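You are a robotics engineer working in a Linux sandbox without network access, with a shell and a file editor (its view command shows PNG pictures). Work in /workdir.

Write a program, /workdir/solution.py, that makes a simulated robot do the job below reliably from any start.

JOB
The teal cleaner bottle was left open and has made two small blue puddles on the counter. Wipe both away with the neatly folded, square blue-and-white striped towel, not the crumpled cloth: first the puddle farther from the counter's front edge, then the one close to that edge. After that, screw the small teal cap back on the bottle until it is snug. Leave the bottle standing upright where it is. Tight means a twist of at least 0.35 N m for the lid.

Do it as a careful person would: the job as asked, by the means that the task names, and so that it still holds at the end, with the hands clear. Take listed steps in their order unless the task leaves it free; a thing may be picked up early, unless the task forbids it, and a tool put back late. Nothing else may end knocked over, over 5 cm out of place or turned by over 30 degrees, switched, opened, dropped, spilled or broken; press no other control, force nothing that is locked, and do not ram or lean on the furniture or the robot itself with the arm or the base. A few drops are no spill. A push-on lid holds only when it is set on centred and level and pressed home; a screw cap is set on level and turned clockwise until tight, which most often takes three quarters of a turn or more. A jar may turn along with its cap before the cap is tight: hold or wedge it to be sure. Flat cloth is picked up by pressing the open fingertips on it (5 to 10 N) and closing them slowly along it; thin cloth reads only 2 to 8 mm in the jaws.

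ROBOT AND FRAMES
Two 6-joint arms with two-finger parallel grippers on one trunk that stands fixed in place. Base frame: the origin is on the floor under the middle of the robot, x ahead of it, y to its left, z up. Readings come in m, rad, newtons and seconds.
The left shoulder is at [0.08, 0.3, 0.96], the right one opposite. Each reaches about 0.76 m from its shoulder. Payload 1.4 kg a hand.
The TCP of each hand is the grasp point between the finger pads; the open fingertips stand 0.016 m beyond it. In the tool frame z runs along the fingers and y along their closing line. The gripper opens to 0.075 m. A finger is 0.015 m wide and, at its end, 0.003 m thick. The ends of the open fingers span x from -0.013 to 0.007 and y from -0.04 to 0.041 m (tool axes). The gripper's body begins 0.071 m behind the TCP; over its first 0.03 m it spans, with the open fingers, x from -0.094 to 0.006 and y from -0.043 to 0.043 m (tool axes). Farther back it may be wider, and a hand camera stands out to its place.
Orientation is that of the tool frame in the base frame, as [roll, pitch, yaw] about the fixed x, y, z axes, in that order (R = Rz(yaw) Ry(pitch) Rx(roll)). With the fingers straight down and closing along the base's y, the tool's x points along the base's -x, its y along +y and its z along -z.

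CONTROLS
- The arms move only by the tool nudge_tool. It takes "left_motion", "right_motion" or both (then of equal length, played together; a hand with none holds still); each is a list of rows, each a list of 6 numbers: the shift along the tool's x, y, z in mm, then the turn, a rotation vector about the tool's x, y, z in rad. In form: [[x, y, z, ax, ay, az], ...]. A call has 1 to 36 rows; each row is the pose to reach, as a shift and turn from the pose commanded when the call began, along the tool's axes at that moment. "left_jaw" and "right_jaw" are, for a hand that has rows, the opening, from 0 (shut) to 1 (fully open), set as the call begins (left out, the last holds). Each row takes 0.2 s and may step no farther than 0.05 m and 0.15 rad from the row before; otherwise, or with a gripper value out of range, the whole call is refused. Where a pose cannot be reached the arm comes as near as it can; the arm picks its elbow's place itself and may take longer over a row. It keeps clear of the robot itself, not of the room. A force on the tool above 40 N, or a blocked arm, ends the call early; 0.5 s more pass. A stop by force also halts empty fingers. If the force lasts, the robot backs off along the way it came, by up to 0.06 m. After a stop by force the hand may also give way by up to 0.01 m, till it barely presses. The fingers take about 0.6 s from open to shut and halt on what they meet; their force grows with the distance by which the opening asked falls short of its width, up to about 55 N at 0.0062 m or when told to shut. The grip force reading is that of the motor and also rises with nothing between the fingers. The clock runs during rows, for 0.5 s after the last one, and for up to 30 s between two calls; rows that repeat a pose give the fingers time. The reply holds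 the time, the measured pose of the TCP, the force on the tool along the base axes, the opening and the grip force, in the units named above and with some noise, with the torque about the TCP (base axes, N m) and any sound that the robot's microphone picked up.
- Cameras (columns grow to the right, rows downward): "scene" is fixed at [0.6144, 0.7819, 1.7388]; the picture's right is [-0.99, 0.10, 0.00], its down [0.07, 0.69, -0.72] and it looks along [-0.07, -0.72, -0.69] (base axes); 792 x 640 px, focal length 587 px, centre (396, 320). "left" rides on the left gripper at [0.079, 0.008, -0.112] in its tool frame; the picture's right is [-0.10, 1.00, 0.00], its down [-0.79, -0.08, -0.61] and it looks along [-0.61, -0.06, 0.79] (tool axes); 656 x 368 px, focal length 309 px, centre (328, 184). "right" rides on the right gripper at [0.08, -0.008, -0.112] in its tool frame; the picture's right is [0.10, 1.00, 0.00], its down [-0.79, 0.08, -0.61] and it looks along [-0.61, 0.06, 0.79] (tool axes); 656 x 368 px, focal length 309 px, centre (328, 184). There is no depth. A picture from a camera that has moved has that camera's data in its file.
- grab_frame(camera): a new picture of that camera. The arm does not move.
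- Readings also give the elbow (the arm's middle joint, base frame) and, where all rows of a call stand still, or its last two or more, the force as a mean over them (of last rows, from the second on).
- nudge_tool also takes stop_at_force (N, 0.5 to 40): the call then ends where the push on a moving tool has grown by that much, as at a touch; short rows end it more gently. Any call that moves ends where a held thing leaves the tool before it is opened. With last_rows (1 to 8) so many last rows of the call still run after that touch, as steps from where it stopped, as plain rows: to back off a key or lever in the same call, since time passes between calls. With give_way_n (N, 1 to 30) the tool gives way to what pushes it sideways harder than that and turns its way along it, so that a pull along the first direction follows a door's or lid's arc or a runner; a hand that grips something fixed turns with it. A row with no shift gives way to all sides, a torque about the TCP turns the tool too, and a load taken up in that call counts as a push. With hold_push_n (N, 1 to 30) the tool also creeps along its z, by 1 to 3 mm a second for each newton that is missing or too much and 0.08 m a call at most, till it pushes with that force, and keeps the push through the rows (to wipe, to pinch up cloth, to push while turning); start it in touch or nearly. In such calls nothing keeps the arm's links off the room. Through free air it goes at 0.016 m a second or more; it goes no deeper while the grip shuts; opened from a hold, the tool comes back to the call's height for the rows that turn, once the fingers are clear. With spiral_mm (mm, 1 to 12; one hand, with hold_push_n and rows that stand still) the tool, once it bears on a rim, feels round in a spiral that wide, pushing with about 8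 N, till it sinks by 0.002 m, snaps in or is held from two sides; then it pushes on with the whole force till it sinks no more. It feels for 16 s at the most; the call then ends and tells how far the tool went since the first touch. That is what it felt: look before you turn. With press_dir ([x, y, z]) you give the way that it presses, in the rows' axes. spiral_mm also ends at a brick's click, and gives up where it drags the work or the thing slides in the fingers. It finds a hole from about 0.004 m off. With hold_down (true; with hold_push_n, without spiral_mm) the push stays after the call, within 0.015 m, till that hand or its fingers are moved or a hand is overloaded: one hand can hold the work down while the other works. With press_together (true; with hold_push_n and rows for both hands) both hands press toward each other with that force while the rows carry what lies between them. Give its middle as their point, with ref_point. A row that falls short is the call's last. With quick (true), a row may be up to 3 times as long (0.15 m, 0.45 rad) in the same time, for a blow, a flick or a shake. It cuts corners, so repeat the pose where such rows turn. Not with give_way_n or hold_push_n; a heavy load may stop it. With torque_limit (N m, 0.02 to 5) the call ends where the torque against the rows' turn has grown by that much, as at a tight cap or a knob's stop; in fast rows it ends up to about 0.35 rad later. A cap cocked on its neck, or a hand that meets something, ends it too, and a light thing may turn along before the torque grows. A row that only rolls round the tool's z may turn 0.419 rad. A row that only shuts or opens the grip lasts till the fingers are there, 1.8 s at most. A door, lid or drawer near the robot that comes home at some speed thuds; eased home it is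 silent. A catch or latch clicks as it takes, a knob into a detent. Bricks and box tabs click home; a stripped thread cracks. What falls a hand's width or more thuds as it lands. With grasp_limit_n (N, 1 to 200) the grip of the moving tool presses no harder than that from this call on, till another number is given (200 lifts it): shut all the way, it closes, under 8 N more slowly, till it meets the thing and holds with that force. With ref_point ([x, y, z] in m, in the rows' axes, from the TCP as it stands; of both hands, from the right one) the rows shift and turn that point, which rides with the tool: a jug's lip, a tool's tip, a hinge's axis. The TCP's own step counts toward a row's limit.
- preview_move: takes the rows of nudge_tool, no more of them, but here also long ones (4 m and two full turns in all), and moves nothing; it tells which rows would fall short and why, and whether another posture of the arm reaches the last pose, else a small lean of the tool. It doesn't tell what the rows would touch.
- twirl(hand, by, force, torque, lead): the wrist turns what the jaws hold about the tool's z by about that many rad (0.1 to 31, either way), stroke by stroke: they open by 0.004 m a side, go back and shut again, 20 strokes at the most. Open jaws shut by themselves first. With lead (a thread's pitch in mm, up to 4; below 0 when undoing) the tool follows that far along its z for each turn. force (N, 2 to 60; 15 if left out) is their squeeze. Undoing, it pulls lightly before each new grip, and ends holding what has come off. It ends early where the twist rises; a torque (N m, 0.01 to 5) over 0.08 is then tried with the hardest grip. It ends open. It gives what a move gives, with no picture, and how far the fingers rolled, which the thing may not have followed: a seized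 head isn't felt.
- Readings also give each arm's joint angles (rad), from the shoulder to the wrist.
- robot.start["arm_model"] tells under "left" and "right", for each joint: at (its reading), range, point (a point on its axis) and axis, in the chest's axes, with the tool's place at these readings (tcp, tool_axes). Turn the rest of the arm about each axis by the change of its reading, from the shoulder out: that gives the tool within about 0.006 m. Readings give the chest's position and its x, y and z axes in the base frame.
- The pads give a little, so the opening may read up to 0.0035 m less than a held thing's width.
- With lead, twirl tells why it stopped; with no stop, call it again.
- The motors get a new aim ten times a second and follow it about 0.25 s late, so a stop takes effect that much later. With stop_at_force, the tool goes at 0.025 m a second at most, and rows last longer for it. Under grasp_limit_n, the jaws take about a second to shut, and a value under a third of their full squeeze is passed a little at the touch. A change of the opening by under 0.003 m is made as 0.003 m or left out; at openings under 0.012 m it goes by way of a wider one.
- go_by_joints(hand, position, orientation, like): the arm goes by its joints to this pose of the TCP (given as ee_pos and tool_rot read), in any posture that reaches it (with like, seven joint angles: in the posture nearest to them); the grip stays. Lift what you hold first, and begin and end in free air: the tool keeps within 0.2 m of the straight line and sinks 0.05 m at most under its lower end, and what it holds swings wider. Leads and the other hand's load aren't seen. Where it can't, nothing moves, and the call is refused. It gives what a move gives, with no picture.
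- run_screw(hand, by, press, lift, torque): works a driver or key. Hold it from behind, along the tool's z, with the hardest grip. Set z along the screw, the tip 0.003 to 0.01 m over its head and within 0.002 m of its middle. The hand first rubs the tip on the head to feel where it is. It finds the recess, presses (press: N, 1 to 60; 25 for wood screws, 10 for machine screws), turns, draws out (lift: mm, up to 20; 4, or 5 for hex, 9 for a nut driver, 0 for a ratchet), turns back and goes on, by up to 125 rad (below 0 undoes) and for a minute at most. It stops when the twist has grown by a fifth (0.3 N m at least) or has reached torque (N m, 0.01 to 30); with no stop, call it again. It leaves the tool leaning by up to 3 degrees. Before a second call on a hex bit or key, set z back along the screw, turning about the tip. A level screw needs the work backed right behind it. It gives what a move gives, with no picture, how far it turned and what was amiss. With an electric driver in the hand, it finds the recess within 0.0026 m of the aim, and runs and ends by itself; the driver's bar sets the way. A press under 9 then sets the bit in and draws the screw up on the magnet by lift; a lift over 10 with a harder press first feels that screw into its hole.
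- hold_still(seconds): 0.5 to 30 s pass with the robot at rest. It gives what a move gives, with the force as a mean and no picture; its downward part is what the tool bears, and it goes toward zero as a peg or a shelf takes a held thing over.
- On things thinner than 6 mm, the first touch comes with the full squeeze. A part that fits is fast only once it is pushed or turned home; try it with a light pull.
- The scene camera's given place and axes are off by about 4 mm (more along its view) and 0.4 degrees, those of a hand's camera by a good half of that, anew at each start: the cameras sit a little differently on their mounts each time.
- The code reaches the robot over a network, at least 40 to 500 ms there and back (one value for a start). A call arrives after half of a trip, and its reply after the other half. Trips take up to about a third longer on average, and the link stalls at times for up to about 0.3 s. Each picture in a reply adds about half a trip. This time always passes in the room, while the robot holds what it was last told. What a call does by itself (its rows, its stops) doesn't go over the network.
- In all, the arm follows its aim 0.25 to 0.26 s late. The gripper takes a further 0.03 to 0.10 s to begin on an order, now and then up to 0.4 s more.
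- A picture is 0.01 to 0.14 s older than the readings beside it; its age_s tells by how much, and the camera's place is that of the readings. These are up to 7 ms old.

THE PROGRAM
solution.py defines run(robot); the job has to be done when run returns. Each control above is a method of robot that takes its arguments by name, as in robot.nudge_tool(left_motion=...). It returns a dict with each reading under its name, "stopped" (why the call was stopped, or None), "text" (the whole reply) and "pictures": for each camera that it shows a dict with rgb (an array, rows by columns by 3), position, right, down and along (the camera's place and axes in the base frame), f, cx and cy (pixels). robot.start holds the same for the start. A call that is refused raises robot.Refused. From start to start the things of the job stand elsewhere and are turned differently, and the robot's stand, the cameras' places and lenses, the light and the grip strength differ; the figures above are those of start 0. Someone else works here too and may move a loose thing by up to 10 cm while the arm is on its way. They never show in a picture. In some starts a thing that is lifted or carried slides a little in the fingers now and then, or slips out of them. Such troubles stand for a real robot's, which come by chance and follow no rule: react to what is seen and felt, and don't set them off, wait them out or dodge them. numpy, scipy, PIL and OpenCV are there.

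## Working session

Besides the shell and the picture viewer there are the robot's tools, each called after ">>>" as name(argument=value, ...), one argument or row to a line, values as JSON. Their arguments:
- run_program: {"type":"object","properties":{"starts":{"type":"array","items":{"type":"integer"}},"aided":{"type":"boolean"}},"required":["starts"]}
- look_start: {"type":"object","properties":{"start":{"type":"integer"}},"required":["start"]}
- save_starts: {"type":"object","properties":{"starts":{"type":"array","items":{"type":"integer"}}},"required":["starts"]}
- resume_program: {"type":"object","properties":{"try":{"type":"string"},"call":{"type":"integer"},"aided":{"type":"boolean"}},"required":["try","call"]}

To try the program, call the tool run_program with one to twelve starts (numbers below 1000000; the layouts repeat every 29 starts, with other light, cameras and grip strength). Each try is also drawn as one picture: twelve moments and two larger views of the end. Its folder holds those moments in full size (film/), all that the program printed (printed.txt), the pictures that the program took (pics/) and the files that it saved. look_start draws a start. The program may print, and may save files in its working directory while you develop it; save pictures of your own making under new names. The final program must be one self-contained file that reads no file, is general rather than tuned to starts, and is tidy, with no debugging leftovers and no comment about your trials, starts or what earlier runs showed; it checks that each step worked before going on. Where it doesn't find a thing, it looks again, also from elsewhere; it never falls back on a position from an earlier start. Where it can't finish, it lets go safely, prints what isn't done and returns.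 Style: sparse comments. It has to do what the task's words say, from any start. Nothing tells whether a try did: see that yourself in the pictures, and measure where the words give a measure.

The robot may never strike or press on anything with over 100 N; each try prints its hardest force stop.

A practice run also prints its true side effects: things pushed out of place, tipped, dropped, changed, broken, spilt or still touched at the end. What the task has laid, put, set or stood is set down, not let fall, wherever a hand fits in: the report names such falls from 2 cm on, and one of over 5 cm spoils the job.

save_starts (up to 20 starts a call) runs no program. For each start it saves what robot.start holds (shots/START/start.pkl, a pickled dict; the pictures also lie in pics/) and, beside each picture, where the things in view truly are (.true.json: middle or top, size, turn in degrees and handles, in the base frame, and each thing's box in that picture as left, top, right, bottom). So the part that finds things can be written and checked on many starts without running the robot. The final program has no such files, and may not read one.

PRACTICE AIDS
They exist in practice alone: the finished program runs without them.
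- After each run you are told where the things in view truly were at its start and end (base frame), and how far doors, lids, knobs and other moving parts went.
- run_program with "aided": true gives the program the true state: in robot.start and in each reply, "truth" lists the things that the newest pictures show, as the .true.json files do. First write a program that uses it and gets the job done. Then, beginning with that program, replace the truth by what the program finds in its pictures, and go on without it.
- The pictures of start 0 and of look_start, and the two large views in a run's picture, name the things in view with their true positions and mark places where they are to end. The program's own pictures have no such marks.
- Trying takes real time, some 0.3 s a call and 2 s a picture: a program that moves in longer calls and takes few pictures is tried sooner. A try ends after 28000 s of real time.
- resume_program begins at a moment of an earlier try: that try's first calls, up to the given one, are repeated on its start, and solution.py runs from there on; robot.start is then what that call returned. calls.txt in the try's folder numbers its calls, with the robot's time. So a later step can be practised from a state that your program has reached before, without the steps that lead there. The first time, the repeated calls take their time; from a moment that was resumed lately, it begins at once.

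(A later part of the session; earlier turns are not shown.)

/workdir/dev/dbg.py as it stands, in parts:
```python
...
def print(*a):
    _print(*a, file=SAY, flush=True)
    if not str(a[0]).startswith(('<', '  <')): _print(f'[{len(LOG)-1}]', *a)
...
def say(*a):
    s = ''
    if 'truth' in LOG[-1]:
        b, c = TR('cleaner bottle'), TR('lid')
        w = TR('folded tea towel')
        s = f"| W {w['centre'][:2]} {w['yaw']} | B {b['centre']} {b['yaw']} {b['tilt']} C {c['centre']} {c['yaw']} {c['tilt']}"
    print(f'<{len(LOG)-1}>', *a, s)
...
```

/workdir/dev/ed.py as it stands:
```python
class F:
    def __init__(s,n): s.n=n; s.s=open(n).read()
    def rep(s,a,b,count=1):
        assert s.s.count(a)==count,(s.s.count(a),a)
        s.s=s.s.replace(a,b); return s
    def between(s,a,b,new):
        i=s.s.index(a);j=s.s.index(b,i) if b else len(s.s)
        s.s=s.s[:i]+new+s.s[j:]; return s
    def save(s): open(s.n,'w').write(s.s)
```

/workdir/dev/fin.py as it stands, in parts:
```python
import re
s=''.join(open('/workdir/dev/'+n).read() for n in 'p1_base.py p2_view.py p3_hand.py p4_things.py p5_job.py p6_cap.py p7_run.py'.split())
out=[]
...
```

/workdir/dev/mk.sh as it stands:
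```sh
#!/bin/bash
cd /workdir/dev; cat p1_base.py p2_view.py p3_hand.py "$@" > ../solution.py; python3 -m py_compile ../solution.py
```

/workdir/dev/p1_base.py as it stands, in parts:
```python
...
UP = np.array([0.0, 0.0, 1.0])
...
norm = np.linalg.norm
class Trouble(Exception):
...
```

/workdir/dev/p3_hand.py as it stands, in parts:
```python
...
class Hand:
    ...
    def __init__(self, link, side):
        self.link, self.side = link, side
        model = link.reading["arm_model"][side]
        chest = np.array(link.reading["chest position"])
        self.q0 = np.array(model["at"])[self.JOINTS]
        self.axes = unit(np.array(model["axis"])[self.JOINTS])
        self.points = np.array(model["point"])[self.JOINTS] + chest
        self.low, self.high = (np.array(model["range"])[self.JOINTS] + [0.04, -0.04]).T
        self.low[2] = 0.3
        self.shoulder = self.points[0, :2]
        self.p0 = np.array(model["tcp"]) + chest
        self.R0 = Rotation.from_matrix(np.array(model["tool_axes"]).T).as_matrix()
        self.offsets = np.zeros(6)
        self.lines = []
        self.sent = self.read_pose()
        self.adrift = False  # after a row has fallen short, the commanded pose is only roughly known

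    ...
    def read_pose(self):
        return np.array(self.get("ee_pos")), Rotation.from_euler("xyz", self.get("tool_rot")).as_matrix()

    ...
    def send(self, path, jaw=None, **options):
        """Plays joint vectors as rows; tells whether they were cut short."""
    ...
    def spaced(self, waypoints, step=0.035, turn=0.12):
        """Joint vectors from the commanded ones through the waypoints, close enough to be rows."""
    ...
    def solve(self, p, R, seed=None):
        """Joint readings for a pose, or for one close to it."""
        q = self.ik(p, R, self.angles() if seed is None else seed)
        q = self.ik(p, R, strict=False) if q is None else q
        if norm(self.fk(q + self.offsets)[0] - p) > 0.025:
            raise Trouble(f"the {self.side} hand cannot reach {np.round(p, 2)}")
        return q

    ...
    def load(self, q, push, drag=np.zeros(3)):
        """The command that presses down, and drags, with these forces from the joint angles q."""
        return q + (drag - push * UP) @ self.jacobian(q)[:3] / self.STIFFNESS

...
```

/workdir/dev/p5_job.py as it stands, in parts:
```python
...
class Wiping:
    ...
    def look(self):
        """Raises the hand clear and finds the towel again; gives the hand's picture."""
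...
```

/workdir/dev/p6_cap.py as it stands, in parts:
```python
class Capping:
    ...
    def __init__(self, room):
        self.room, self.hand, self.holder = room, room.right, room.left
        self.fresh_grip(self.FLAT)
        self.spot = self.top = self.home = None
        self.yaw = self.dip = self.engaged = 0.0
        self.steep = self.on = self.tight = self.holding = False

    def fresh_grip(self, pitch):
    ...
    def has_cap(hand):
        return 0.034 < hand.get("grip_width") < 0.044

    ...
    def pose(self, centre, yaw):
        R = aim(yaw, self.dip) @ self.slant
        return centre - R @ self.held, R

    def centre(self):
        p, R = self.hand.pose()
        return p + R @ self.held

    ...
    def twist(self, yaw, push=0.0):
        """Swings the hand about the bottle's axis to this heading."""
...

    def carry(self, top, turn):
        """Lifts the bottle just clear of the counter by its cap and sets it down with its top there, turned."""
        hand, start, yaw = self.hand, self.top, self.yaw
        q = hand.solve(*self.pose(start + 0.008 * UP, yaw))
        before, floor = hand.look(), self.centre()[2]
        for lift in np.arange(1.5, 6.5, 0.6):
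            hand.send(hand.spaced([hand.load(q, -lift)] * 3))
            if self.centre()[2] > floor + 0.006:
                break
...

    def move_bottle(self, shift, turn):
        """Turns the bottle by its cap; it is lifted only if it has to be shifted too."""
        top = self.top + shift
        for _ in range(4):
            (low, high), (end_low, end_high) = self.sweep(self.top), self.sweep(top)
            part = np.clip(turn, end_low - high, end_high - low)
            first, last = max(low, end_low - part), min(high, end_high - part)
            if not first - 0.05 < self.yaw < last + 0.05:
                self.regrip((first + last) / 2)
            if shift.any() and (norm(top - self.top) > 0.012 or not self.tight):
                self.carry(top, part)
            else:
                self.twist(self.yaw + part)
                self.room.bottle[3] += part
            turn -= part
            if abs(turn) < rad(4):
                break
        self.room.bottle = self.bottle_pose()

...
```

```bash
cd /workdir/dev; cat p5_job.py; cat pr.sh chk.py; ls /workdir /workdir/runs 2>/dev/null | tail -30
```

```text
class Room:
    """Both arms, what is known of the counter, and safe ways and views over it."""

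    def __init__(self, robot):
        self.link = Link(robot)
        self.left, self.right = Hand(self.link, "left"), Hand(self.link, "right")
        self.edge = None
        self.bottle = None

    def gaps(self, p, R, opening):
        """How far a hand is from the counter and from the bottle."""
        hull = p + hand_hull(opening) @ R.T
        counter = np.maximum((self.edge or 0.28) - hull[:, 0], hull[:, 2] - COUNTER).min()
        if self.bottle is None:
            return np.array([counter, 1.0])
        skin = BOTTLE_MESH[::2, ::3].reshape(-1, 3) * [1, 1, 1.07]
        skin = self.bottle[:3] + skin @ rot(UP * self.bottle[3]).T
        faces = [ConvexHull(part).equations for part in (hull[:24], hull[24:])]
        return np.array([counter, min((skin @ f[:, :3].T + f[:, 3]).max(1).min() for f in faces)])

    def clear(self, hand, path):
        poses = [hand.fk(q + hand.offsets) for q in path]
        places = np.array([p for p, _ in poses])
        gaps = np.array([self.gaps(p, R, hand.get("grip_width")) for p, R in poses])
        wanted = np.minimum(*(gaps[k] - 0.003 + 0.2 * norm(places - places[k], axis=1)[:, None] for k in (0, -1)))
        return np.all(gaps >= np.minimum(wanted, 0.035))

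    def travel(self, hand, p, R, step=0.035):
        def detours(q):
            at, turned = hand.fk(q + hand.offsets)
            for back, up in ((0, 0), (0, 0.05), (0.08, 0.03), (0.16, 0.05), (0, 0.15), (0.12, 0.15), (0.05, 0.3)):
                via = hand.ik(at + up * UP - back * heading(yaw_of(turned)), turned, q)
                if via is not None:
                    yield back + up, via

        start, goal = hand.sent_angles(), hand.solve(p, R)
        ways = [(a + b, [first, second]) for a, first in detours(start) for b, second in detours(goal)]
        ways += [(a + b + 1, [first, hand.solve(*hand.rest_pose()), second])
                 for a, first in detours(start) for b, second in detours(goal)]
        for _, vias in sorted(ways, key=lambda way: way[0]):
            path = hand.spaced(vias + [goal], step)
            if self.clear(hand, [start] + path):
                if hand.send(path):
                    raise Trouble(f"the {hand.side} arm was stopped on its way")
                return
        raise Trouble(f"the {hand.side} arm has no clear way")

    def rest(self, hand, swing=0.0):
        p, R = hand.rest_pose(swing)
        if norm(hand.sent_angles() - hand.solve(p, R)) > 0.03:
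            self.travel(hand, p, R)
        if hand.adrift:
            hand.anchor(p, R)

    def rest_both(self):
        self.rest(self.left)
        self.rest(self.right)

    def scene(self):
        view = View(self.link.picture("scene"))
        view.arms = [self.left, self.right]
        return view

    def overlook(self, hand, target, apart=0.2):
        """A picture from the hand, raised in front of the counter."""
        yaw, distance = hand.bearing(target)
        room = ((self.edge or 0.28) - 0.07 - hand.shoulder[0]) / np.cos(yaw)
        radius = max(0.18, min(distance - apart, room, 0.4))
        self.travel(hand, np.r_[hand.shoulder, 1.10] + radius * heading(yaw), aim(yaw, rad(62)))
        return hand.look(level=True)

    def lookouts(self, hands):
        """Views of the counter from one place after another; only the given hands are moved for them."""
        yield self.scene()
        for swing in (0.9, -0.7):
            for hand in hands:
                self.rest(hand, swing * np.sign(hand.shoulder[1]))
            yield self.scene()
        for y in (0.0, 0.25):
            for hand in hands:
                yield self.overlook(hand, [0.6, y * np.sign(hand.shoulder[1])])
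                self.rest(hand)

    def find(self, name, finder, hands=None):
        for moved, view in enumerate(self.lookouts(hands or (self.left, self.right))):
            found = finder(view)
            if found is not None:
                if moved:
                    self.rest_both()
                return found
        raise Trouble(f"{name} was not found")

    def plan(self, view, z=COUNTER):
        for hand in view.arms:
            hand.cover(view)
        if self.bottle is not None:
            hide_bottle(view, self.bottle)
        return Plan(view, z)

    def survey(self):
        for hand in (self.left, self.right):
            hand.look(self.link.start["pictures"][hand.side], level=True)
        for hand in (self.left, self.right):
            p, R = hand.pose()
            hand.anchor(p - [0.05, 0, 0], R)
            hand.swing(*hand.rest_pose())
        self.edge = self.find("the counter's edge", lambda view: self.plan(view).edge(contrast=0.125))
        self.bottle = self.find("the bottle", find_bottle)


class Wiping:
    """The left fingertips press on the towel and slide it over each puddle."""

    PRESS = 6.5

    def __init__(self, room):
        self.room, self.hand = room, room.left
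        self.home = self.towel = self.puddles = None
        self.wiped = 0

    def towel_in(self, view):
        return self.room.plan(view, COUNTER + TOWEL_H / 2).towel(self.room.edge)

    def find_puddles(self):
        """Both puddles, the one farther from the edge first."""
        seen = []

        def both(view):
            for puddle in self.room.plan(view).puddles(self.room.edge)[:2]:
                if all(norm(puddle - other) > 0.06 for other in seen):
                    seen.append(puddle)
            return sorted(seen[:2], key=lambda puddle: -puddle[0]) if len(seen) > 1 else None

        return self.room.find("one of the puddles", both)

    def look(self):
        """Raises the hand clear and finds the towel again; gives the hand's picture."""
        if self.towel is None:
            self.towel = self.room.find("the towel", self.towel_in)
        view = self.room.overlook(self.hand, self.towel[0] - [0.02, 0.07])
        self.towel = self.room.find("the towel", self.towel_in, [self.hand])
        say('towel', self.towel, np.degrees(self.hand.offsets))
        return view

    def wet_area(self, puddle, view):
        area, seen = 0.0, False
        for view in itertools.chain([view], self.room.lookouts([self.hand])):
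            plan = self.room.plan(view)
            near = (norm(plan.points[..., :2] - puddle, axis=-1) < 0.065) & (plan.points[..., 0] > self.room.edge)
            area = max(area, plan.wet()[near].sum() * plan.CELL ** 2)
            seen = seen | (plan.seen & ~plan.glare)[near]
            if seen.mean() > 0.85:
                return area
        raise Trouble("the place of a puddle cannot be seen")

    def poses(self, route, turn):
        """Poses along the route, as central on the towel as the arm reaches; the pads only bite when steep."""
        legs = [np.linspace(a, b, int(norm(b - a) / 0.012) + 1, endpoint=False) for a, b in zip(route, route[1:])]
        middles = np.vstack(legs + route[-1:])
        middles = np.c_[middles, np.full(len(middles), COUNTER + TOWEL_H)]
        yaws = self.hand.bearing(middles.mean(0))[0] + turn * np.linspace(-0.5, 0.5, len(middles))
        for back, pitch in ((0, 56), (0, 52), (0.01, 50), (0.02, 49), (0.03, 49), (0.04, 48), (0.05, 48), (0.06, 47)):
            poses = [(m - back * heading(yaw) - aim(yaw, rad(pitch)) @ FINGERTIP, aim(yaw, rad(pitch)))
                     for m, yaw in zip(middles, yaws)]
            p, R = max(poses, key=lambda pose: self.hand.bearing(pose[0])[1])
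            if self.hand.reaches(p, R, bend=0.4):
                break
        say('hold', back, pitch)
        return poses

    @staticmethod
    def above(p, R):
        return p + 0.035 * UP - 0.025 * heading(yaw_of(R)), R

    def route(self, puddle, home):
        middle = self.towel[0]
        if puddle is None:
            return [middle, home]
        x = np.clip(puddle[0] + 0.02, self.room.edge + 0.085, home[0] - 0.025)
        onward = np.sign(puddle[1] - middle[1])
        strokes = puddle[1] + onward * np.array([0.01, -0.06, 0.01])
        return [middle] + [np.array([x, y]) for y in (middle[1], *strokes, home[1])] + [home]

    def slide(self, puddle=None):
        """Takes the towel to and fro over the puddle, if one is given, and back to its place."""
        hand, (middle, yaw) = self.hand, self.towel
        home, home_yaw = self.home or self.towel
        poses = self.poses(self.route(puddle, home), np.clip(wrap(home_yaw - yaw, np.pi), -0.5, 0.5))
        p, R = poses[0]
        self.room.travel(hand, *self.above(p, R))
        now = self.towel_in(self.room.scene())
        say('at hover', now)
        if now is not None and 0.035 < norm(now[0] - middle) < 0.16:
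            self.towel = now
            return
        hand.move(p + 0.005 * UP, R, step=0.012)
        q = hand.solve(p, R)
        hand.send(hand.spaced([hand.load(q, push) for push in np.r_[0:self.PRESS:5j, self.PRESS]]))
        say('pressed', (hand.pose()[0] - p) * 1e3, np.degrees(rotvec(hand.pose()[1] @ R.T)))
        if hand.pose()[0][2] > p[2] - 0.65 * TOWEL_H:  # any lower, the fingertips are on the bare counter
            self.towel = self.home = home, home_yaw
            q = self.drag(poses, q)
        hand.send(hand.spaced([hand.load(q, push) for push in np.r_[self.PRESS:0:4j]]))
        hand.move(*self.above(*hand.pose()), step=0.015)

    def drag(self, poses, q):
        """Follows the poses, pressing, while the fingertips stay on the towel; gives the last joint angles."""
        hand = self.hand
        top = hand.pose()[0][2]
        sink = min(top - poses[0][0][2], 0.015) * UP
        for i in range(1, len(poses), 6):
            path = []
            for (before, _), (p, R) in zip(poses[i - 1:], poses[i:i + 6]):
                q = hand.ik(p + sink, R, q, strict=False)
                path.append(hand.load(q, self.PRESS, 0.25 * self.PRESS * unit(p - before + 1e-6 * UP)))
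            if hand.send(hand.spaced(path, step=0.016)) or hand.pose()[0][2] < top - 0.009:
                return hand.angles()
        return q

    def wipe(self, puddle):
        for _ in range(5):
            self.slide(puddle)
            area = self.wet_area(puddle, self.look())
            say('wet', area * 1e4)
            if area < 4e-5:
                return
        raise Trouble("a puddle still shows")

    def in_place(self):
        return self.home is None or (norm(self.towel[0] - self.home[0]) < 0.02
                                     and abs(wrap(self.towel[1] - self.home[1], np.pi)) < rad(12))

    def put_back(self):
        for _ in range(4):
            if self.in_place():
                return
            self.slide()
            self.look()
        raise Trouble("the towel would not go back to its place")

    def finish(self):
        self.puddles = self.puddles or self.find_puddles()
        say('puddles', self.puddles)
        self.look()
        for puddle in self.puddles[self.wiped:]:
            self.wipe(puddle)
            self.wiped += 1
        self.put_back()

    def back_off(self):
        self.room.rest_both()


#!/bin/bash
# pr.sh runglob [grep -E keep] [grep -v] [width]
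for d in /workdir/runs/$1; do f=$d/say.txt; [ -f $f ] || f=$d/printed.txt; echo "== $d"; sed -E 's/\| W [^|]*//; s/ +/ /g; s/np.float64//g; s/array//g; s/([0-9]\.[0-9]{3})[0-9]+/\1/g; s/, /,/g' $f | grep -E "${2:-.}" | grep -vE "${3:-^$}" | cut -c1-${4:-170}; done
import sys,json,re,os
from rp import *
def V(p):
    d=json.load(open(p[:-3]+'json'));d['rgb']=np.array(Image.open(p).convert('RGB'));return View(d)
rows=[]
for d in sorted(glob.glob(f'/workdir/runs/{sys.argv[1]}_*'))[int(sys.argv[2]):int(sys.argv[3])]:
    s=int(d.split('start')[-1]);from kin import truth
    T=truth(s%29) if 'folded tea towel' in truth(s%29) else truth(s%29+29)
    w=np.array(T['folded tea towel']['centre'][:2]);b=np.array(T['cleaner bottle']['centre'])
    P=sorted(glob.glob(d+'/pics/*.png'));L=[i for i,p in enumerate(P) if p.endswith('left.png')]
    sc=[p for p in P if p.endswith('scene.png')]
    X,Y=np.arange(w[0]+.12,w[0]-.25,-.002),np.arange(w[1]+.13,w[1]-.33,-.002)
    G=np.stack(np.meshgrid(X,Y,[COUNTER],indexing='ij'),-1)[:,:,0]
    first=next(p for p in P[L[1]:] if p.endswith('scene.png'))
    # the first scene picture taken after the first slide
    calls=[l.split() for l in open(d+'/calls.txt')];kinds=''.join('g' if c[3]=='grab_frame' else 'n' for c in calls)
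    k=re.search('n{10,}',kinds).end();ng=kinds[:k].count('g')
    after=next(p for p in P[3+ng:] if p.endswith('scene.png'))
    ims=[]
    for p in (sc[0],after,sc[-1]):
        v=V(p);ims.append(cv2.remap(v.rgb,v.project(G).astype(np.float32),None,cv2.INTER_LINEAR))
    c=v.project(b+[0,0,.03]).astype(int);h=int(.17*v.f/norm(b-v.pos))
    im=np.pad(v.rgb,((200,200),(200,200),(0,0)))[c[1]+200-h:c[1]+200+h,c[0]+200-h:c[0]+200+h]
    ims.append(cv2.resize(im,(len(X),len(X)),interpolation=cv2.INTER_CUBIC))
    r=np.ascontiguousarray(np.hstack(ims));cv2.putText(r,str(s),(3,14),0,.5,(255,0,0),2);rows.append(r)
if len(rows)%2: rows.append(rows[0]*0)
n=len(rows)//2
Image.fromarray(np.hstack([np.vstack(rows[:n]),np.vstack(rows[n:])])).save('v.png')
030_start2927
030_start2928
030_start2929
030_start2935
030_start87
041_start100
041_start12
041_start128
041_start157
041_start171
041_start173
041_start217
041_start242
041_start251
041_start266
041_start270
041_start2902
042_start171
042_start217
042_start251
042_start270
042_start3001
042_start3016
042_start3031
042_start3049
042_start3064
042_start3080
042_start3095
042_start3110
043_start3064
```

```bash
cd /workdir/dev; ./pr.sh '042_start3064' 'lifted|carry|STOP|Trouble|back|into|engaged|TEXT|Both|Not' '^$' 200; ./pr.sh '042_start251' 'lifted|carry|STOP|Trouble|back|into|engaged|TEXT|Both|Not' '^$' 200
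```

```text
== /workdir/runs/042_start3064
<88> engaged [88.025 59.417] [-1.233 -0.316 -0.931 ] | B [0.551,-0.205,1.038] -112.0 0 C [0.551,-0.204,1.156] -123.0 0
<100> engaged [ 88. 106.964] [-1.486 -2.167 0.128] | B [0.551,-0.216,1.038] -153.0 0 C [0.551,-0.216,1.155] 149.0 0
<112> engaged [ 88. 154.976] [-2.121 -1.545 -1.543] | B [0.552,-0.228,1.038] 165.0 0 C [0.552,-0.227,1.155] 61.0 1
<124> engaged [ 58.516 190.147] [-2.013 -0.015 1.054] | B [0.552,-0.236,1.038] 142.0 0 C [0.551,-0.236,1.155] 2.0 0
<181> back [-0.792 38.561 0. ] 132.960 | B [0.553,-0.238,1.038] 141.0 1 C [0.554,-0.239,1.154] -80.0 1
<199> back [ 2.995 31.452 0. ] 1.446 | B [0.549,-0.233,1.038] -87.0 0 C [0.549,-0.233,1.154] 52.0 0
<207> lifted 4.5 8.415 1.001 | B [0.548,-0.232,1.044] -86.0 0 C [0.549,-0.232,1.159] 53.0 0
 <208> STOP stopped in row 3 (right hand): the arm was blocked; the commanded pose is now the measured one
Trouble: the bottle's move was cut short (stopped in row 3 (right hand): the arm was blocked; the commanded pose is now the measured one).
<216> back [-29.069 1.607 0. ] -2.226 | B [0.542,-0.217,1.038] -85.0 0 C [0.542,-0.217,1.154] 54.0 0
 <233> STOP stopped in row 3 (right hand): the arm was blocked; the commanded pose is now the measured one
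 <234> STOP stopped in row 4 (right hand): the arm was blocked; the commanded pose is now the measured one
 <235> STOP stopped in row 4 (right hand): the arm was blocked; the commanded pose is now the measured one
 <236> STOP stopped in row 4 (right hand): the arm was blocked; the commanded pose is now the measured one
 <237> STOP stopped in row 5 (right hand): the arm was blocked; the commanded pose is now the measured one
 <238> STOP stopped in row 5 (right hand): the arm was blocked; the commanded pose is now the measured one
<239> lifted 6.300 9.583 1.018 | B [0.541,-0.22,1.047] -84.0 0 C [0.542,-0.221,1.162] 55.0 0
<241> carry 64.544 3.522 | B [0.565,-0.202,1.103] -86.0 10 C [0.546,-0.205,1.217] 54.0 10
<246> back [0.584 0.319 0. ] -0.653 | B [0.551,-0.206,1.039] -86.0 1 C [0.552,-0.204,1.154] 53.0 1
 <247> STOP stopped in row 2 (right hand): the arm was blocked; the commanded pose is now the measured one
Trouble: the hand was stopped while it turned the cap.
<255> back [-35.568 -9.158 0. ] -1.535 | B [0.55,-0.208,1.038] -86.0 0 C [0.55,-0.208,1.154] 53.0 0
<270> back [1.839 5.044 0. ] 0.389 | B [0.551,-0.208,1.038] -87.0 0 C [0.551,-0.208,1.154] 52.0 0
Both puddles are wiped and the cap is tight.
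== /workdir/runs/042_start251
<100> engaged [87.497 55.264] [-0.872 -2.349 -0.203] | B [0.543,-0.198,1.039] -112.0 1 C [0.544,-0.196,1.157] -128.0 1
<110> engaged [ 88. 128.293] [-1.640 0.016 -4.565] | B [0.536,-0.194,1.039] -131.0 1 C [0.538,-0.192,1.156] 145.0 1
<121> engaged [ 88. 206.261] [-0.647 -0.657 -1.868] | B [0.531,-0.194,1.039] -142.0 1 C [0.533,-0.192,1.155] 57.0 1
<132> engaged [ 88. 250.798] [-2.204 3.671 -2.123] | B [0.524,-0.184,1.038] 174.0 1 C [0.525,-0.183,1.154] -29.0 1
<145> engaged [ 68.993 250.305] [-1.203 3.441 -0.038] | B [0.517,-0.175,1.038] 108.0 1 C [0.518,-0.175,1.154] -96.0 1
<186> back [ 35.912 -19.356 0. ] 171.461 | B [0.514,-0.176,1.038] 107.0 1 C [0.513,-0.175,1.154] -121.0 1
<204> back [ 32.847 -15.959 0. ] -0.329 | B [0.516,-0.179,1.038] -83.0 0 C [0.516,-0.179,1.154] 50.0 0
<213> lifted 5.100 9.392 0.998 | B [0.521,-0.18,1.045] -82.0 1 C [0.52,-0.179,1.161] 50.0 1
<215> carry 14.850 4.807 | B [0.536,-0.187,1.051] -83.0 2 C [0.533,-0.186,1.167] 50.0 2
<217> carry 14.653 4.524 | B [0.553,-0.194,1.051] -83.0 2 C [0.55,-0.193,1.167] 49.0 2
<222> back [-0.203 -1.052 0. ] -1.766 | B [0.549,-0.194,1.038] -81.0 0 C [0.55,-0.194,1.154] 51.0 0
Both puddles are wiped and the cap is tight.
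```

```bash
cd /workdir/dev; grep -h "lifted" ../runs/04[12]_*/say.txt | sed -E 's/\| W.*//' | awk '{print $3,$4,$5}' | sort -k3 -n | head -80; grep -c STOP ../runs/04[12]_*/say.txt; cat ../runs/043_start3064/printed.txt | head -80
```

```text
4.5 6.838708955417827 0.9409027110881288
5.1000000000000005 6.4422151237144565 0.9496227396903864
4.5 6.594402128410337 0.9867647484722987
4.5 6.177299175807782 0.9886320313312307
4.5 6.7081837028417635 0.9903898789611337
3.9000000000000004 7.3018860290532395 0.9922884012539185
3.9000000000000004 8.979274148788852 0.994178049326637
5.1000000000000005 10.351941360742911 0.9950545544462647
4.5 6.758138308068373 0.995386825985026
3.9000000000000004 6.117267456009268 0.9954412898468139
5.1000000000000005 8.186162882126036 0.9956110844145443
2.7 6.399019336259748 0.9963165649336981
5.1000000000000005 8.275144275930346 0.9974390620178957
3.3000000000000003 10.980077117438203 0.9979387612620101
3.9000000000000004 7.048575083599573 0.998037490694999
4.5 8.961564538070732 0.9981095255518966
5.1000000000000005 9.392098299263907 0.998227246880958
4.5 8.922424803272433 0.9986627539838787
5.1000000000000005 9.317917028067724 0.9987938019979588
5.1000000000000005 10.62014513829146 0.9993402035943195
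3.9000000000000004 6.606972775480724 0.9997096083342408
5.1000000000000005 7.582121913700668 0.9998519308220801
3.9000000000000004 6.38254340042832 0.9999395532988787
5.1000000000000005 11.125911711907799 1.0001099706744867
5.1000000000000005 10.337868304464592 1.0002080670570401
4.5 6.231740729659707 1.0004779411764706
4.5 8.428841867001546 1.0004808559235439
4.5 11.150945255407718 1.0005813577934242
3.9000000000000004 7.072341221091127 1.0009515351433647
4.5 8.415230034000354 1.0010677739878393
3.9000000000000004 6.988914197114449 1.001150225504737
4.5 6.803013264415236 1.0014293979511963
1.5 11.607618998227043 1.00182182546912
4.5 7.7183671530658415 1.0019882953181272
3.9000000000000004 6.543965110633376 1.0021228259655135
4.5 7.880799211216649 1.0034341062518344
2.7 7.085807976714209 1.0037679869455571
4.5 8.370747503754439 1.0037680265817148
4.5 6.789094131058215 1.0048235036176276
5.1000000000000005 6.20527784627023 1.0053117995640026
4.5 7.791035385208422 1.007190568310399
6.300000000000001 9.583380240283379 1.018772348033373
6.300000000000001 17.777359488315714 1.0434088046450185
5.1000000000000005 7.418968621680788 1.0569542111761232
../runs/041_start100/say.txt:0
../runs/041_start12/say.txt:0
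../runs/041_start128/say.txt:0
../runs/041_start157/say.txt:1
../runs/041_start171/say.txt:1
../runs/041_start173/say.txt:0
../runs/041_start217/say.txt:0
../runs/041_start242/say.txt:0
../runs/041_start251/say.txt:11
../runs/041_start266/say.txt:0
../runs/041_start270/say.txt:0
../runs/041_start2902/say.txt:0
../runs/042_start171/say.txt:0
../runs/042_start217/say.txt:0
../runs/042_start251/say.txt:0
../runs/042_start270/say.txt:0
../runs/042_start3001/say.txt:0
../runs/042_start3016/say.txt:0
../runs/042_start3031/say.txt:0
../runs/042_start3049/say.txt:0
../runs/042_start3064/say.txt:8
../runs/042_start3080/say.txt:0
../runs/042_start3095/say.txt:0
../runs/042_start3110/say.txt:1
0 [ 0.5342 -0.2354  1.1771] [-2.8, 0.9, 0.4] [-0.02, -0.19, -0.1] [-0.042, -0.07, 0.0, 1.887, -0.241, 1.023, -0.072] 0.0382 None [0.549, -0.233, 1.038]
5 [ 0.5358 -0.2356  1.1774] [-4.4, 0.9, -1.8] [-0.07, -0.25, -0.09] [-0.042, -0.063, 0.0, 1.871, -0.223, 1.021, -0.073] 0.0382 None [0.549, -0.233, 1.038]
10 [ 0.5356 -0.2358  1.1779] [-3.2, -0.3, -3.2] [-0.07, -0.28, -0.05] [-0.044, -0.061, 0.0, 1.855, -0.197, 1.018, -0.079] 0.0382 None [0.547, -0.233, 1.038]
15 [ 0.5363 -0.2357  1.1784] [-3.3, 0.3, -2.7] [-0.08, -0.25, -0.03] [-0.042, -0.054, 0.0, 1.834, -0.166, 1.018, -0.079] 0.0382 None [0.545, -0.232, 1.039]
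20 [ 0.5362 -0.2356  1.1787] [-3.1, 0.7, -2.3] [-0.06, -0.27, -0.05] [-0.042, -0.051, 0.0, 1.815, -0.136, 1.016, -0.079] 0.0382 None [0.543, -0.232, 1.039]
25 [ 0.5358 -0.2361  1.1789] [0.6, 0.9, -1.1] [-0.05, -0.21, -0.09] [-0.044, -0.047, 0.0, 1.796, -0.103, 1.016, -0.079] 0.0382 None [0.54, -0.231, 1.039]
30 [ 0.5351 -0.2356  1.1789] [-7.2, 0.4, -6.6] [-0.03, -0.25, -0.07] [-0.044, -0.044, 0.0, 1.775, -0.065, 1.016, -0.079] 0.0382 None [0.537, -0.231, 1.04]
35 [ 0.535  -0.2358  1.1793] [-0.2, 0.7, -2.7] [-0.06, -0.23, -0.05] [-0.044, -0.04, 0.0, 1.761, -0.044, 1.016, -0.079] 0.0382 None [0.535, -0.231, 1.04]
40 [ 0.5353 -0.2342  1.1824] [-7.4, -0.1, -11.1] [-0.02, -0.28, 0.02] [-0.04, -0.033, 0.0, 1.735, -0.012, 1.016, -0.079] 0.0382 None [0.534, -0.231, 1.043]
45 [ 0.5357 -0.2356  1.1873] [-4.1, -0.3, -8.2] [-0.07, -0.18, -0.06] [-0.044, -0.03, 0.0, 1.712, 0.007, 1.014, -0.079] 0.0382 None [0.535, -0.231, 1.048]
50 [ 0.5361 -0.2358  1.1926] [-0.5, 0.4, -4.9] [-0.07, -0.16, -0.08] [-0.044, -0.026, 0.0, 1.689, 0.026, 1.014, -0.079] 0.0382 None [0.535, -0.231, 1.053]
55 [ 0.5357 -0.2341  1.1985] [-4.9, -0.1, -6.8] [-0.07, -0.17, 0.01] [-0.04, -0.024, 0.0, 1.665, 0.045, 1.016, -0.079] 0.0382 None [0.535, -0.231, 1.059]
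60 [ 0.5356 -0.2355  1.2028] [-5.7, 1.1, -8.0] [-0.02, -0.21, -0.06] [-0.044, -0.023, 0.0, 1.642, 0.066, 1.014, -0.079] 0.0382 None [0.535, -0.231, 1.064]
65 [ 0.5358 -0.2355  1.2079] [-7.3, 0.6, -10.0] [-0.09, -0.26, -0.03] [-0.044, -0.017, 0.0, 1.616, 0.089, 1.014, -0.079] 0.0382 None [0.535, -0.231, 1.069]
70 [ 0.5371 -0.2352  1.2127] [-1.8, 0.7, -5.5] [-0.05, -0.17, -0.06] [-0.042, -0.009, 0.0, 1.588, 0.108, 1.014, -0.079] 0.0382 None [0.536, -0.232, 1.073]
time: 338.8
left_ee_pos: [0.2265, 0.2892, 1.0213]
left_tool_rot: [-3.079, 0.112, -3.103]
left_ft_force: [1.5, -0.6, 1.3]
left_ft_torque: [0.06, -0.08, 0.07]
left_grip_width: 0.0748
left_gripper_force: 0.1
left_joint angles: [-0.003, -0.323, 0.0, 1.916, 1.433, 1.511, 0.035]
left_elbow: [-0.004, 0.3001, 1.2099]
right_ee_pos: [0.5371, -0.2352, 1.2127]
right_tool_rot: [-2.979, 1.47, -2.461]
right_ft_force: [-1.8, 0.7, -5.5]
right_ft_torque: [-0.05, -0.17, -0.06]
right_grip_width: 0.0382
right_gripper_force: 40.1
right_joint angles: [-0.042, -0.009, 0.0, 1.588, 0.108, 1.014, -0.079]
right_elbow: [0.0779, -0.3011, 1.2239]
right joints allow a turn about the tool's z of: [2.094, -1.92]
chest position: [0.0001, 0.0002, 0.9599]
chest axes: [[1.0, 0.0, -0.0001], [0.0, 1.0, 0.0], [0.0001, 0.0, 1.0]]
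still [ 0.5371 -0.2349  1.2128] [-2.6, -0.5, -6.9] [-0.06, -0.17, -0.03] [-0.042, -0.007, 0.0, 1.588, 0.108, 1.014, -0.079] 0.0382 None [0.536, -0.232, 1.074]
```

```bash
cd /workdir/dev; for r in 041_start157 041_start171 042_start3110; do ./pr.sh $r 'lifted|carry|STOP|Trouble|back|into|engaged|TEXT|Both|Not' '^$' 200; done; grep -h "lifted" ../runs/0[23]*/say.txt | sed -E 's/\| W.*//' | awk '{print $3,$4,$5}' | sort -k3 -n | head -12
```

```text
== /workdir/runs/041_start157
<83> engaged [75.961 32.546] [-2.510 -1.075 -0.365] | B [0.621,-0.285,1.039] 112.0 1 C [0.623,-0.283,1.157] -139.0 1
<93> engaged [88. 99.219] [-1.702 -0.091 -1.520] | B [0.613,-0.285,1.038] 87.0 1 C [0.615,-0.284,1.156] 134.0 1
<93> into reach (([-0.054,0.058,0. ]),(0.755)) | B [0.613,-0.285,1.038] 87.0 1 C [0.615,-0.284,1.156] 134.0 1
<100> lifted 3.900 6.988 1.001 | B [0.616,-0.286,1.044] 87.0 1 C [0.618,-0.284,1.161] 134.0 1
<102> carry 4.781 4.110 | B [0.608,-0.274,1.041] 94.0 1 C [0.609,-0.273,1.158] 142.0 1
<104> carry 9.077 4.107 | B [0.597,-0.259,1.045] 104.0 1 C [0.597,-0.258,1.162] 151.0 1
<106> carry 7.764 4.168 | B [0.585,-0.247,1.043] 112.0 1 C [0.586,-0.246,1.16] 159.0 1
<108> carry 7.856 4.226 | B [0.574,-0.236,1.043] 120.0 1 C [0.575,-0.234,1.16] 167.0 1
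<110> carry 9.762 4.187 | B [0.564,-0.225,1.045] 129.0 1 C [0.563,-0.224,1.162] 176.0 1
<198> back [ 65.476 -53.237 0. ] 27.721 | B [0.56,-0.23,1.038] 122.0 1 C [0.561,-0.229,1.154] 1.0 1
<207> lifted 5.100 10.337 1.000 | B [0.563,-0.229,1.046] 122.0 1 C [0.562,-0.229,1.162] 1.0 1
 <208> STOP stopped in row 3 (right hand): the held thing left the tool; the commanded pose is now the measured one
Trouble: the bottle slipped while it was moved.
<212> back [ 42.133 -57.995 0. ] 24.349 | B [0.571,-0.227,1.038] 125.0 0 C [0.571,-0.227,1.153] 4.0 0
<229> lifted 4.5 7.880 1.003 | B [0.571,-0.226,1.043] 125.0 0 C [0.571,-0.226,1.159] 4.0 0
<231> carry 15.206 4.189 | B [0.585,-0.237,1.051] 131.0 1 C [0.583,-0.238,1.167] 10.0 1
<233> carry 13.211 3.979 | B [0.598,-0.25,1.049] 137.0 1 C [0.597,-0.251,1.165] 16.0 1
<235> carry 10.067 3.925 | B [0.609,-0.265,1.047] 143.0 0 C [0.609,-0.266,1.162] 22.0 0
<237> carry 10.867 3.832 | B [0.624,-0.28,1.048] 149.0 1 C [0.624,-0.281,1.163] 28.0 1
<242> back [3.330 0.640 0. ] -1.741 | B [0.623,-0.28,1.039] 149.0 1 C [0.625,-0.281,1.154] 28.0 1
Both puddles are wiped and the cap is tight.
== /workdir/runs/041_start171
<91> engaged [63.956 24.669 ] [ 0.843 -2.860 0.821] | B [0.644,-0.207,1.039] -96.0 1 C [0.646,-0.206,1.157] -130.0 1
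<102> engaged [88. 89.590] [-1.794 0.008 -1.261] | B [0.638,-0.206,1.038] -122.0 1 C [0.639,-0.205,1.156] 143.0 1
<115> engaged [ 88. 157.164] [-0.732 -0.042 -3.234] | B [0.635,-0.205,1.039] -142.0 1 C [0.636,-0.203,1.155] 57.0 1
<115> into reach (([-0.029,0.026,0. ]),(-1.321)) | B [0.635,-0.205,1.039] -142.0 1 C [0.636,-0.203,1.155] 57.0 1
<128> lifted 3.900 6.543 1.002 | B [0.631,-0.208,1.043] -143.0 1 C [0.632,-0.207,1.16] 56.0 1
<130> carry 3.933 4.153 | B [0.632,-0.208,1.039] -153.0 1 C [0.634,-0.207,1.156] 46.0 1
<132> carry 4.009 4.402 | B [0.627,-0.205,1.039] -162.0 1 C [0.629,-0.203,1.156] 37.0 1
<134> carry 8.531 4.426 | B [0.624,-0.2,1.043] -172.0 1 C [0.626,-0.198,1.16] 27.0 1
<136> carry 8.190 4.466 | B [0.621,-0.197,1.042] 179.0 1 C [0.622,-0.195,1.159] 18.0 1
<138> carry 8.378 4.497 | B [0.617,-0.193,1.043] 170.0 1 C [0.619,-0.191,1.16] 9.0 1
<140> carry 18.978 3.998 | B [0.61,-0.19,1.055] 160.0 1 C [0.61,-0.188,1.172] -1.0 1
<142> carry 13.872 3.755 | B [0.605,-0.186,1.05] 150.0 1 C [0.607,-0.184,1.167] -11.0 1
 <143> STOP stopped in row 3 (right hand): the held thing left the tool; the commanded pose is now the measured one
Trouble: the bottle slipped while it was moved.
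<232> back [ 52.315 -19.714 0. ] 155.786 | B [0.595,-0.188,1.038] 136.0 1 C [0.594,-0.187,1.154] -134.0 1
<248> lifted 4.5 6.177 0.988 | B [0.595,-0.188,1.043] 137.0 2 C [0.598,-0.186,1.158] -133.0 2
<250> carry 9.889 4.455 | B [0.604,-0.185,1.045] 146.0 1 C [0.607,-0.184,1.161] -123.0 1
<252> carry 9.708 4.420 | B [0.61,-0.187,1.045] 156.0 1 C [0.612,-0.186,1.16] -114.0 1
<254> carry 6.750 4.532 | B [0.616,-0.191,1.042] 165.0 2 C [0.618,-0.189,1.157] -104.0 2
<256> carry 8.606 4.552 | B [0.622,-0.195,1.043] 175.0 2 C [0.624,-0.192,1.159] -95.0 2
<258> carry 15.898 4.207 | B [0.626,-0.198,1.051] -175.0 1 C [0.625,-0.195,1.167] -85.0 1
<260> carry 15.397 3.887 | B [0.631,-0.2,1.052] -166.0 1 C [0.63,-0.197,1.167] -75.0 1
<262> carry 12.693 3.702 | B [0.636,-0.201,1.049] -156.0 1 C [0.636,-0.198,1.164] -66.0 1
<264> carry 10.324 3.636 | B [0.642,-0.203,1.047] -147.0 1 C [0.643,-0.2,1.162] -57.0 1
<266> carry 11.112 3.530 | B [0.649,-0.205,1.048] -137.0 1 C [0.649,-0.202,1.164] -47.0 1
<278> back [-3.171 1.988 0. ] 7.333 | B [0.648,-0.209,1.038] -69.0 0 C [0.649,-0.209,1.154] 22.0 1
Both puddles are wiped and the cap is tight.
== /workdir/runs/042_start3110
<90> engaged [87.925 48.1 ] [-2.106 -3.053 -0.340] | B [0.551,-0.338,1.038] -48.0 1 C [0.553,-0.337,1.156] -139.0 1
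<102> engaged [ 88. 111.053] [ 0.898 1.911 -1.189] | B [0.551,-0.336,1.038] -73.0 0 C [0.551,-0.336,1.155] 134.0 0
<102> into reach (([-0.010,0.087,0. ]),(0.309)) | B [0.551,-0.336,1.038] -73.0 0 C [0.551,-0.336,1.155] 134.0 0
<110> lifted 4.5 6.838 0.940 | B [0.552,-0.337,1.043] -73.0 0 C [0.551,-0.337,1.16] 134.0 0
Trouble: the thread had not caught yet.
<132> engaged [44.852 14.869] [-3.331 -2.484 0.997] | B [0.544,-0.339,1.038] -83.0 0 C [0.544,-0.339,1.155] 89.0 0
<147> engaged [88. 77.377] [ 1.306 2.129 -3.602] | B [0.544,-0.338,1.038] -110.0 0 C [0.544,-0.338,1.154] 2.0 0
<156> engaged [ 88. 113.367] [ 0.155 0.282 -0.105] | B [0.544,-0.338,1.038] -160.0 0 C [0.544,-0.338,1.154] -85.0 0
<156> into reach (([-0.003,0.088,0. ]),(-1.198)) | B [0.544,-0.338,1.038] -160.0 0 C [0.544,-0.338,1.154] -85.0 0
<170> lifted 4.5 7.791 1.007 | B [0.543,-0.338,1.044] -160.0 0 C [0.544,-0.338,1.16] -86.0 0
<172> carry 9.161 4.491 | B [0.545,-0.329,1.045] -170.0 0 C [0.545,-0.329,1.16] -95.0 0
<174> carry 9.969 4.443 | B [0.545,-0.316,1.046] -180.0 0 C [0.545,-0.316,1.161] -105.0 0
<176> carry 9.847 4.401 | B [0.543,-0.302,1.045] 171.0 0 C [0.543,-0.302,1.161] -115.0 0
<178> carry 10.199 4.341 | B [0.543,-0.288,1.046] 161.0 0 C [0.542,-0.288,1.162] -125.0 0
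 <179> STOP stopped in row 3 (right hand): the held thing left the tool; the commanded pose is now the measured one
Trouble: the bottle slipped out of the fingers.
<193> into reach (([-0.006,0.038,0. ]),(-0.385)) | B [0.542,-0.285,1.038] 156.0 0 C [0.542,-0.285,1.154] -129.0 0
<202> lifted 5.100 6.442 0.949 | B [0.543,-0.285,1.042] 156.0 0 C [0.543,-0.285,1.157] -130.0 0
Trouble: the thread had not caught yet.
<221> engaged [45.092 4.213] [-1.268 1.303 0.623] | B [0.539,-0.28,1.038] 112.0 0 C [0.539,-0.28,1.154] -174.0 0
<234> engaged [88. 6.185] [ 0.269 4.439 -2.430] | B [0.539,-0.273,1.038] 27.0 0 C [0.539,-0.273,1.154] 101.0 0
<244> engaged [82.076 7.248] [-2.236 0.085 -1.105] | B [0.538,-0.273,1.038] -54.0 0 C [0.538,-0.273,1.154] 19.0 0
<279> back [ 18.564 -60.869 0. ] 42.275 | B [0.537,-0.274,1.038] -56.0 0 C [0.536,-0.274,1.154] -2.0 0
<294> lifted 5.100 7.418 1.056 | B [0.539,-0.271,1.043] -56.0 0 C [0.538,-0.272,1.159] -2.0 0
<296> carry 17.706 4.664 | B [0.548,-0.278,1.053] -47.0 2 C [0.545,-0.279,1.169] 7.0 2
<298> carry 14.109 4.409 | B [0.549,-0.292,1.05] -39.0 1 C [0.548,-0.293,1.165] 16.0 1
<300> carry 11.287 4.294 | B [0.548,-0.306,1.047] -30.0 0 C [0.548,-0.307,1.163] 24.0 0
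<302> carry 7.043 4.392 | B [0.548,-0.318,1.043] -22.0 0 C [0.548,-0.319,1.158] 32.0 0
<304> carry 9.457 4.369 | B [0.553,-0.331,1.045] -14.0 0 C [0.553,-0.331,1.161] 41.0 0
<309> back [ 1.450 -2.938 0. ] 3.644 | B [0.553,-0.332,1.038] -13.0 0 C [0.553,-0.332,1.154] 41.0 0
Both puddles are wiped and the cap is tight.
3.9000000000000004 18.93344666301533 0.7634581679007046
4.5 6.640390870103818 0.9599439879131813
3.9000000000000004 7.633893126803848 0.980414080271427
4.5 7.360104385600641 0.9853211622697028
3.9000000000000004 10.200986960750669 0.9885200025440437
4.5 6.599289355172733 0.99058158700259
4.5 7.169603597625196 0.9906497622820919
3.9000000000000004 8.07081755827399 0.9910062732044552
3.9000000000000004 7.486684038682245 0.9912872818103423
5.1000000000000005 8.1767043305494 0.9914879625908742
4.5 6.17175552352367 0.9918361198975749
4.5 7.649886415352913 0.9919783713122791
```

```bash
cd /workdir/dev; cp p6_cap.py p6_042.txt; cat > /tmp/e.py <<'EOF'
from ed import F
f=F('p6_cap.py')
f.rep('''        self.yaw = self.dip = self.engaged = 0.0
''','''        self.yaw = self.dip = self.engaged = 0.0
        self.most_lift = 6.3
''')
f.between('''    def carry(self, top, turn):''','''    def move_bottle(''','''    def bear(self, path, lift):
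        """Follows joint vectors, pulling the bottle up by its cap. Once the arm is stopped, it pulls less."""
        hand = self.hand
        stopped = hand.send(hand.spaced([hand.load(q, -lift) for q in path]))
        if not self.has_cap(hand):
            raise Trouble("the bottle slipped out of the fingers")
        if stopped:
            self.most_lift = max(lift - 0.6, 2.7)
            raise Trouble("the arm was stopped while it moved the bottle")

    def carry(self, top, turn):
        """Lifts the bottle just clear of the counter by its cap and sets it down with its top there, turned."""
        hand, start, yaw = self.hand, self.top, self.yaw
        q = hand.solve(*self.pose(start + 0.008 * UP, yaw))
        before, floor = hand.look(), self.centre()[2]
        for lift in np.minimum(np.arange(1.5, self.most_lift + 0.5, 0.6), self.most_lift):
            self.bear([q] * 3, lift)
            if self.centre()[2] > floor + 0.006:
                break
        followed = hand.look().teal.sum() / before.teal.sum()
        say('lifted', lift, (self.centre()[2] - floor) * 1e3, followed)
        if followed < 0.95 and not self.tight:
            self.engaged = 0.0
            self.twist(yaw, push=2.0)
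            raise Trouble("the thread had not caught yet")
        n = int(max(norm(top - start) / 0.02, abs(turn) / 0.18)) + 1
        for k in range(n):
            path = []
            for share in (k + np.arange(1, 4) / 3) / n:
                q = hand.solve(*self.pose(start + (top - start) * share + 0.008 * UP, yaw + turn * share), q)
                path.append(q)
            self.top, self.yaw = start + (top - start) * share, yaw + turn * share
            self.room.bottle = self.room.bottle + np.r_[(top - start)[:2], 0, turn] / n
            self.bear(path, lift)
            lift = min(lift + 50 * (floor + 0.009 - self.centre()[2]), self.most_lift)
            hand.look(); say('  carry', (self.centre()[2] - floor) * 1e3, lift)
        q = hand.solve(*self.pose(top, self.yaw), q)
        hand.send(hand.spaced([hand.load(q, push) for push in np.linspace(-lift, 1.5, 12)], step=0.01))

''')
f.save()
F('p3_hand.py').rep('''                self.sent = self.read_pose()
                return True''','''                self.sent, self.adrift = self.read_pose(), True
                return True''').rep('''self.adrift = False  # after a row has fallen short, the commanded pose is only roughly known''','''self.adrift = False  # after a stop or a row that fell short, the commanded pose is only roughly known''').save()
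F('p7_run.py').rep('tries=7','tries=10').save()
EOF
PYTHONPATH=. python3 /tmp/e.py && ./mk.sh p4_things.py p5_job.py p6_cap.py p7_run.py noskip.py dbg.py && echo ok; python3 -c "print([n for n in range(3100,3400) if n%29==19])"
```

```text
ok
[3122, 3151, 3180, 3209, 3238, 3267, 3296, 3325, 3354, 3383]
```

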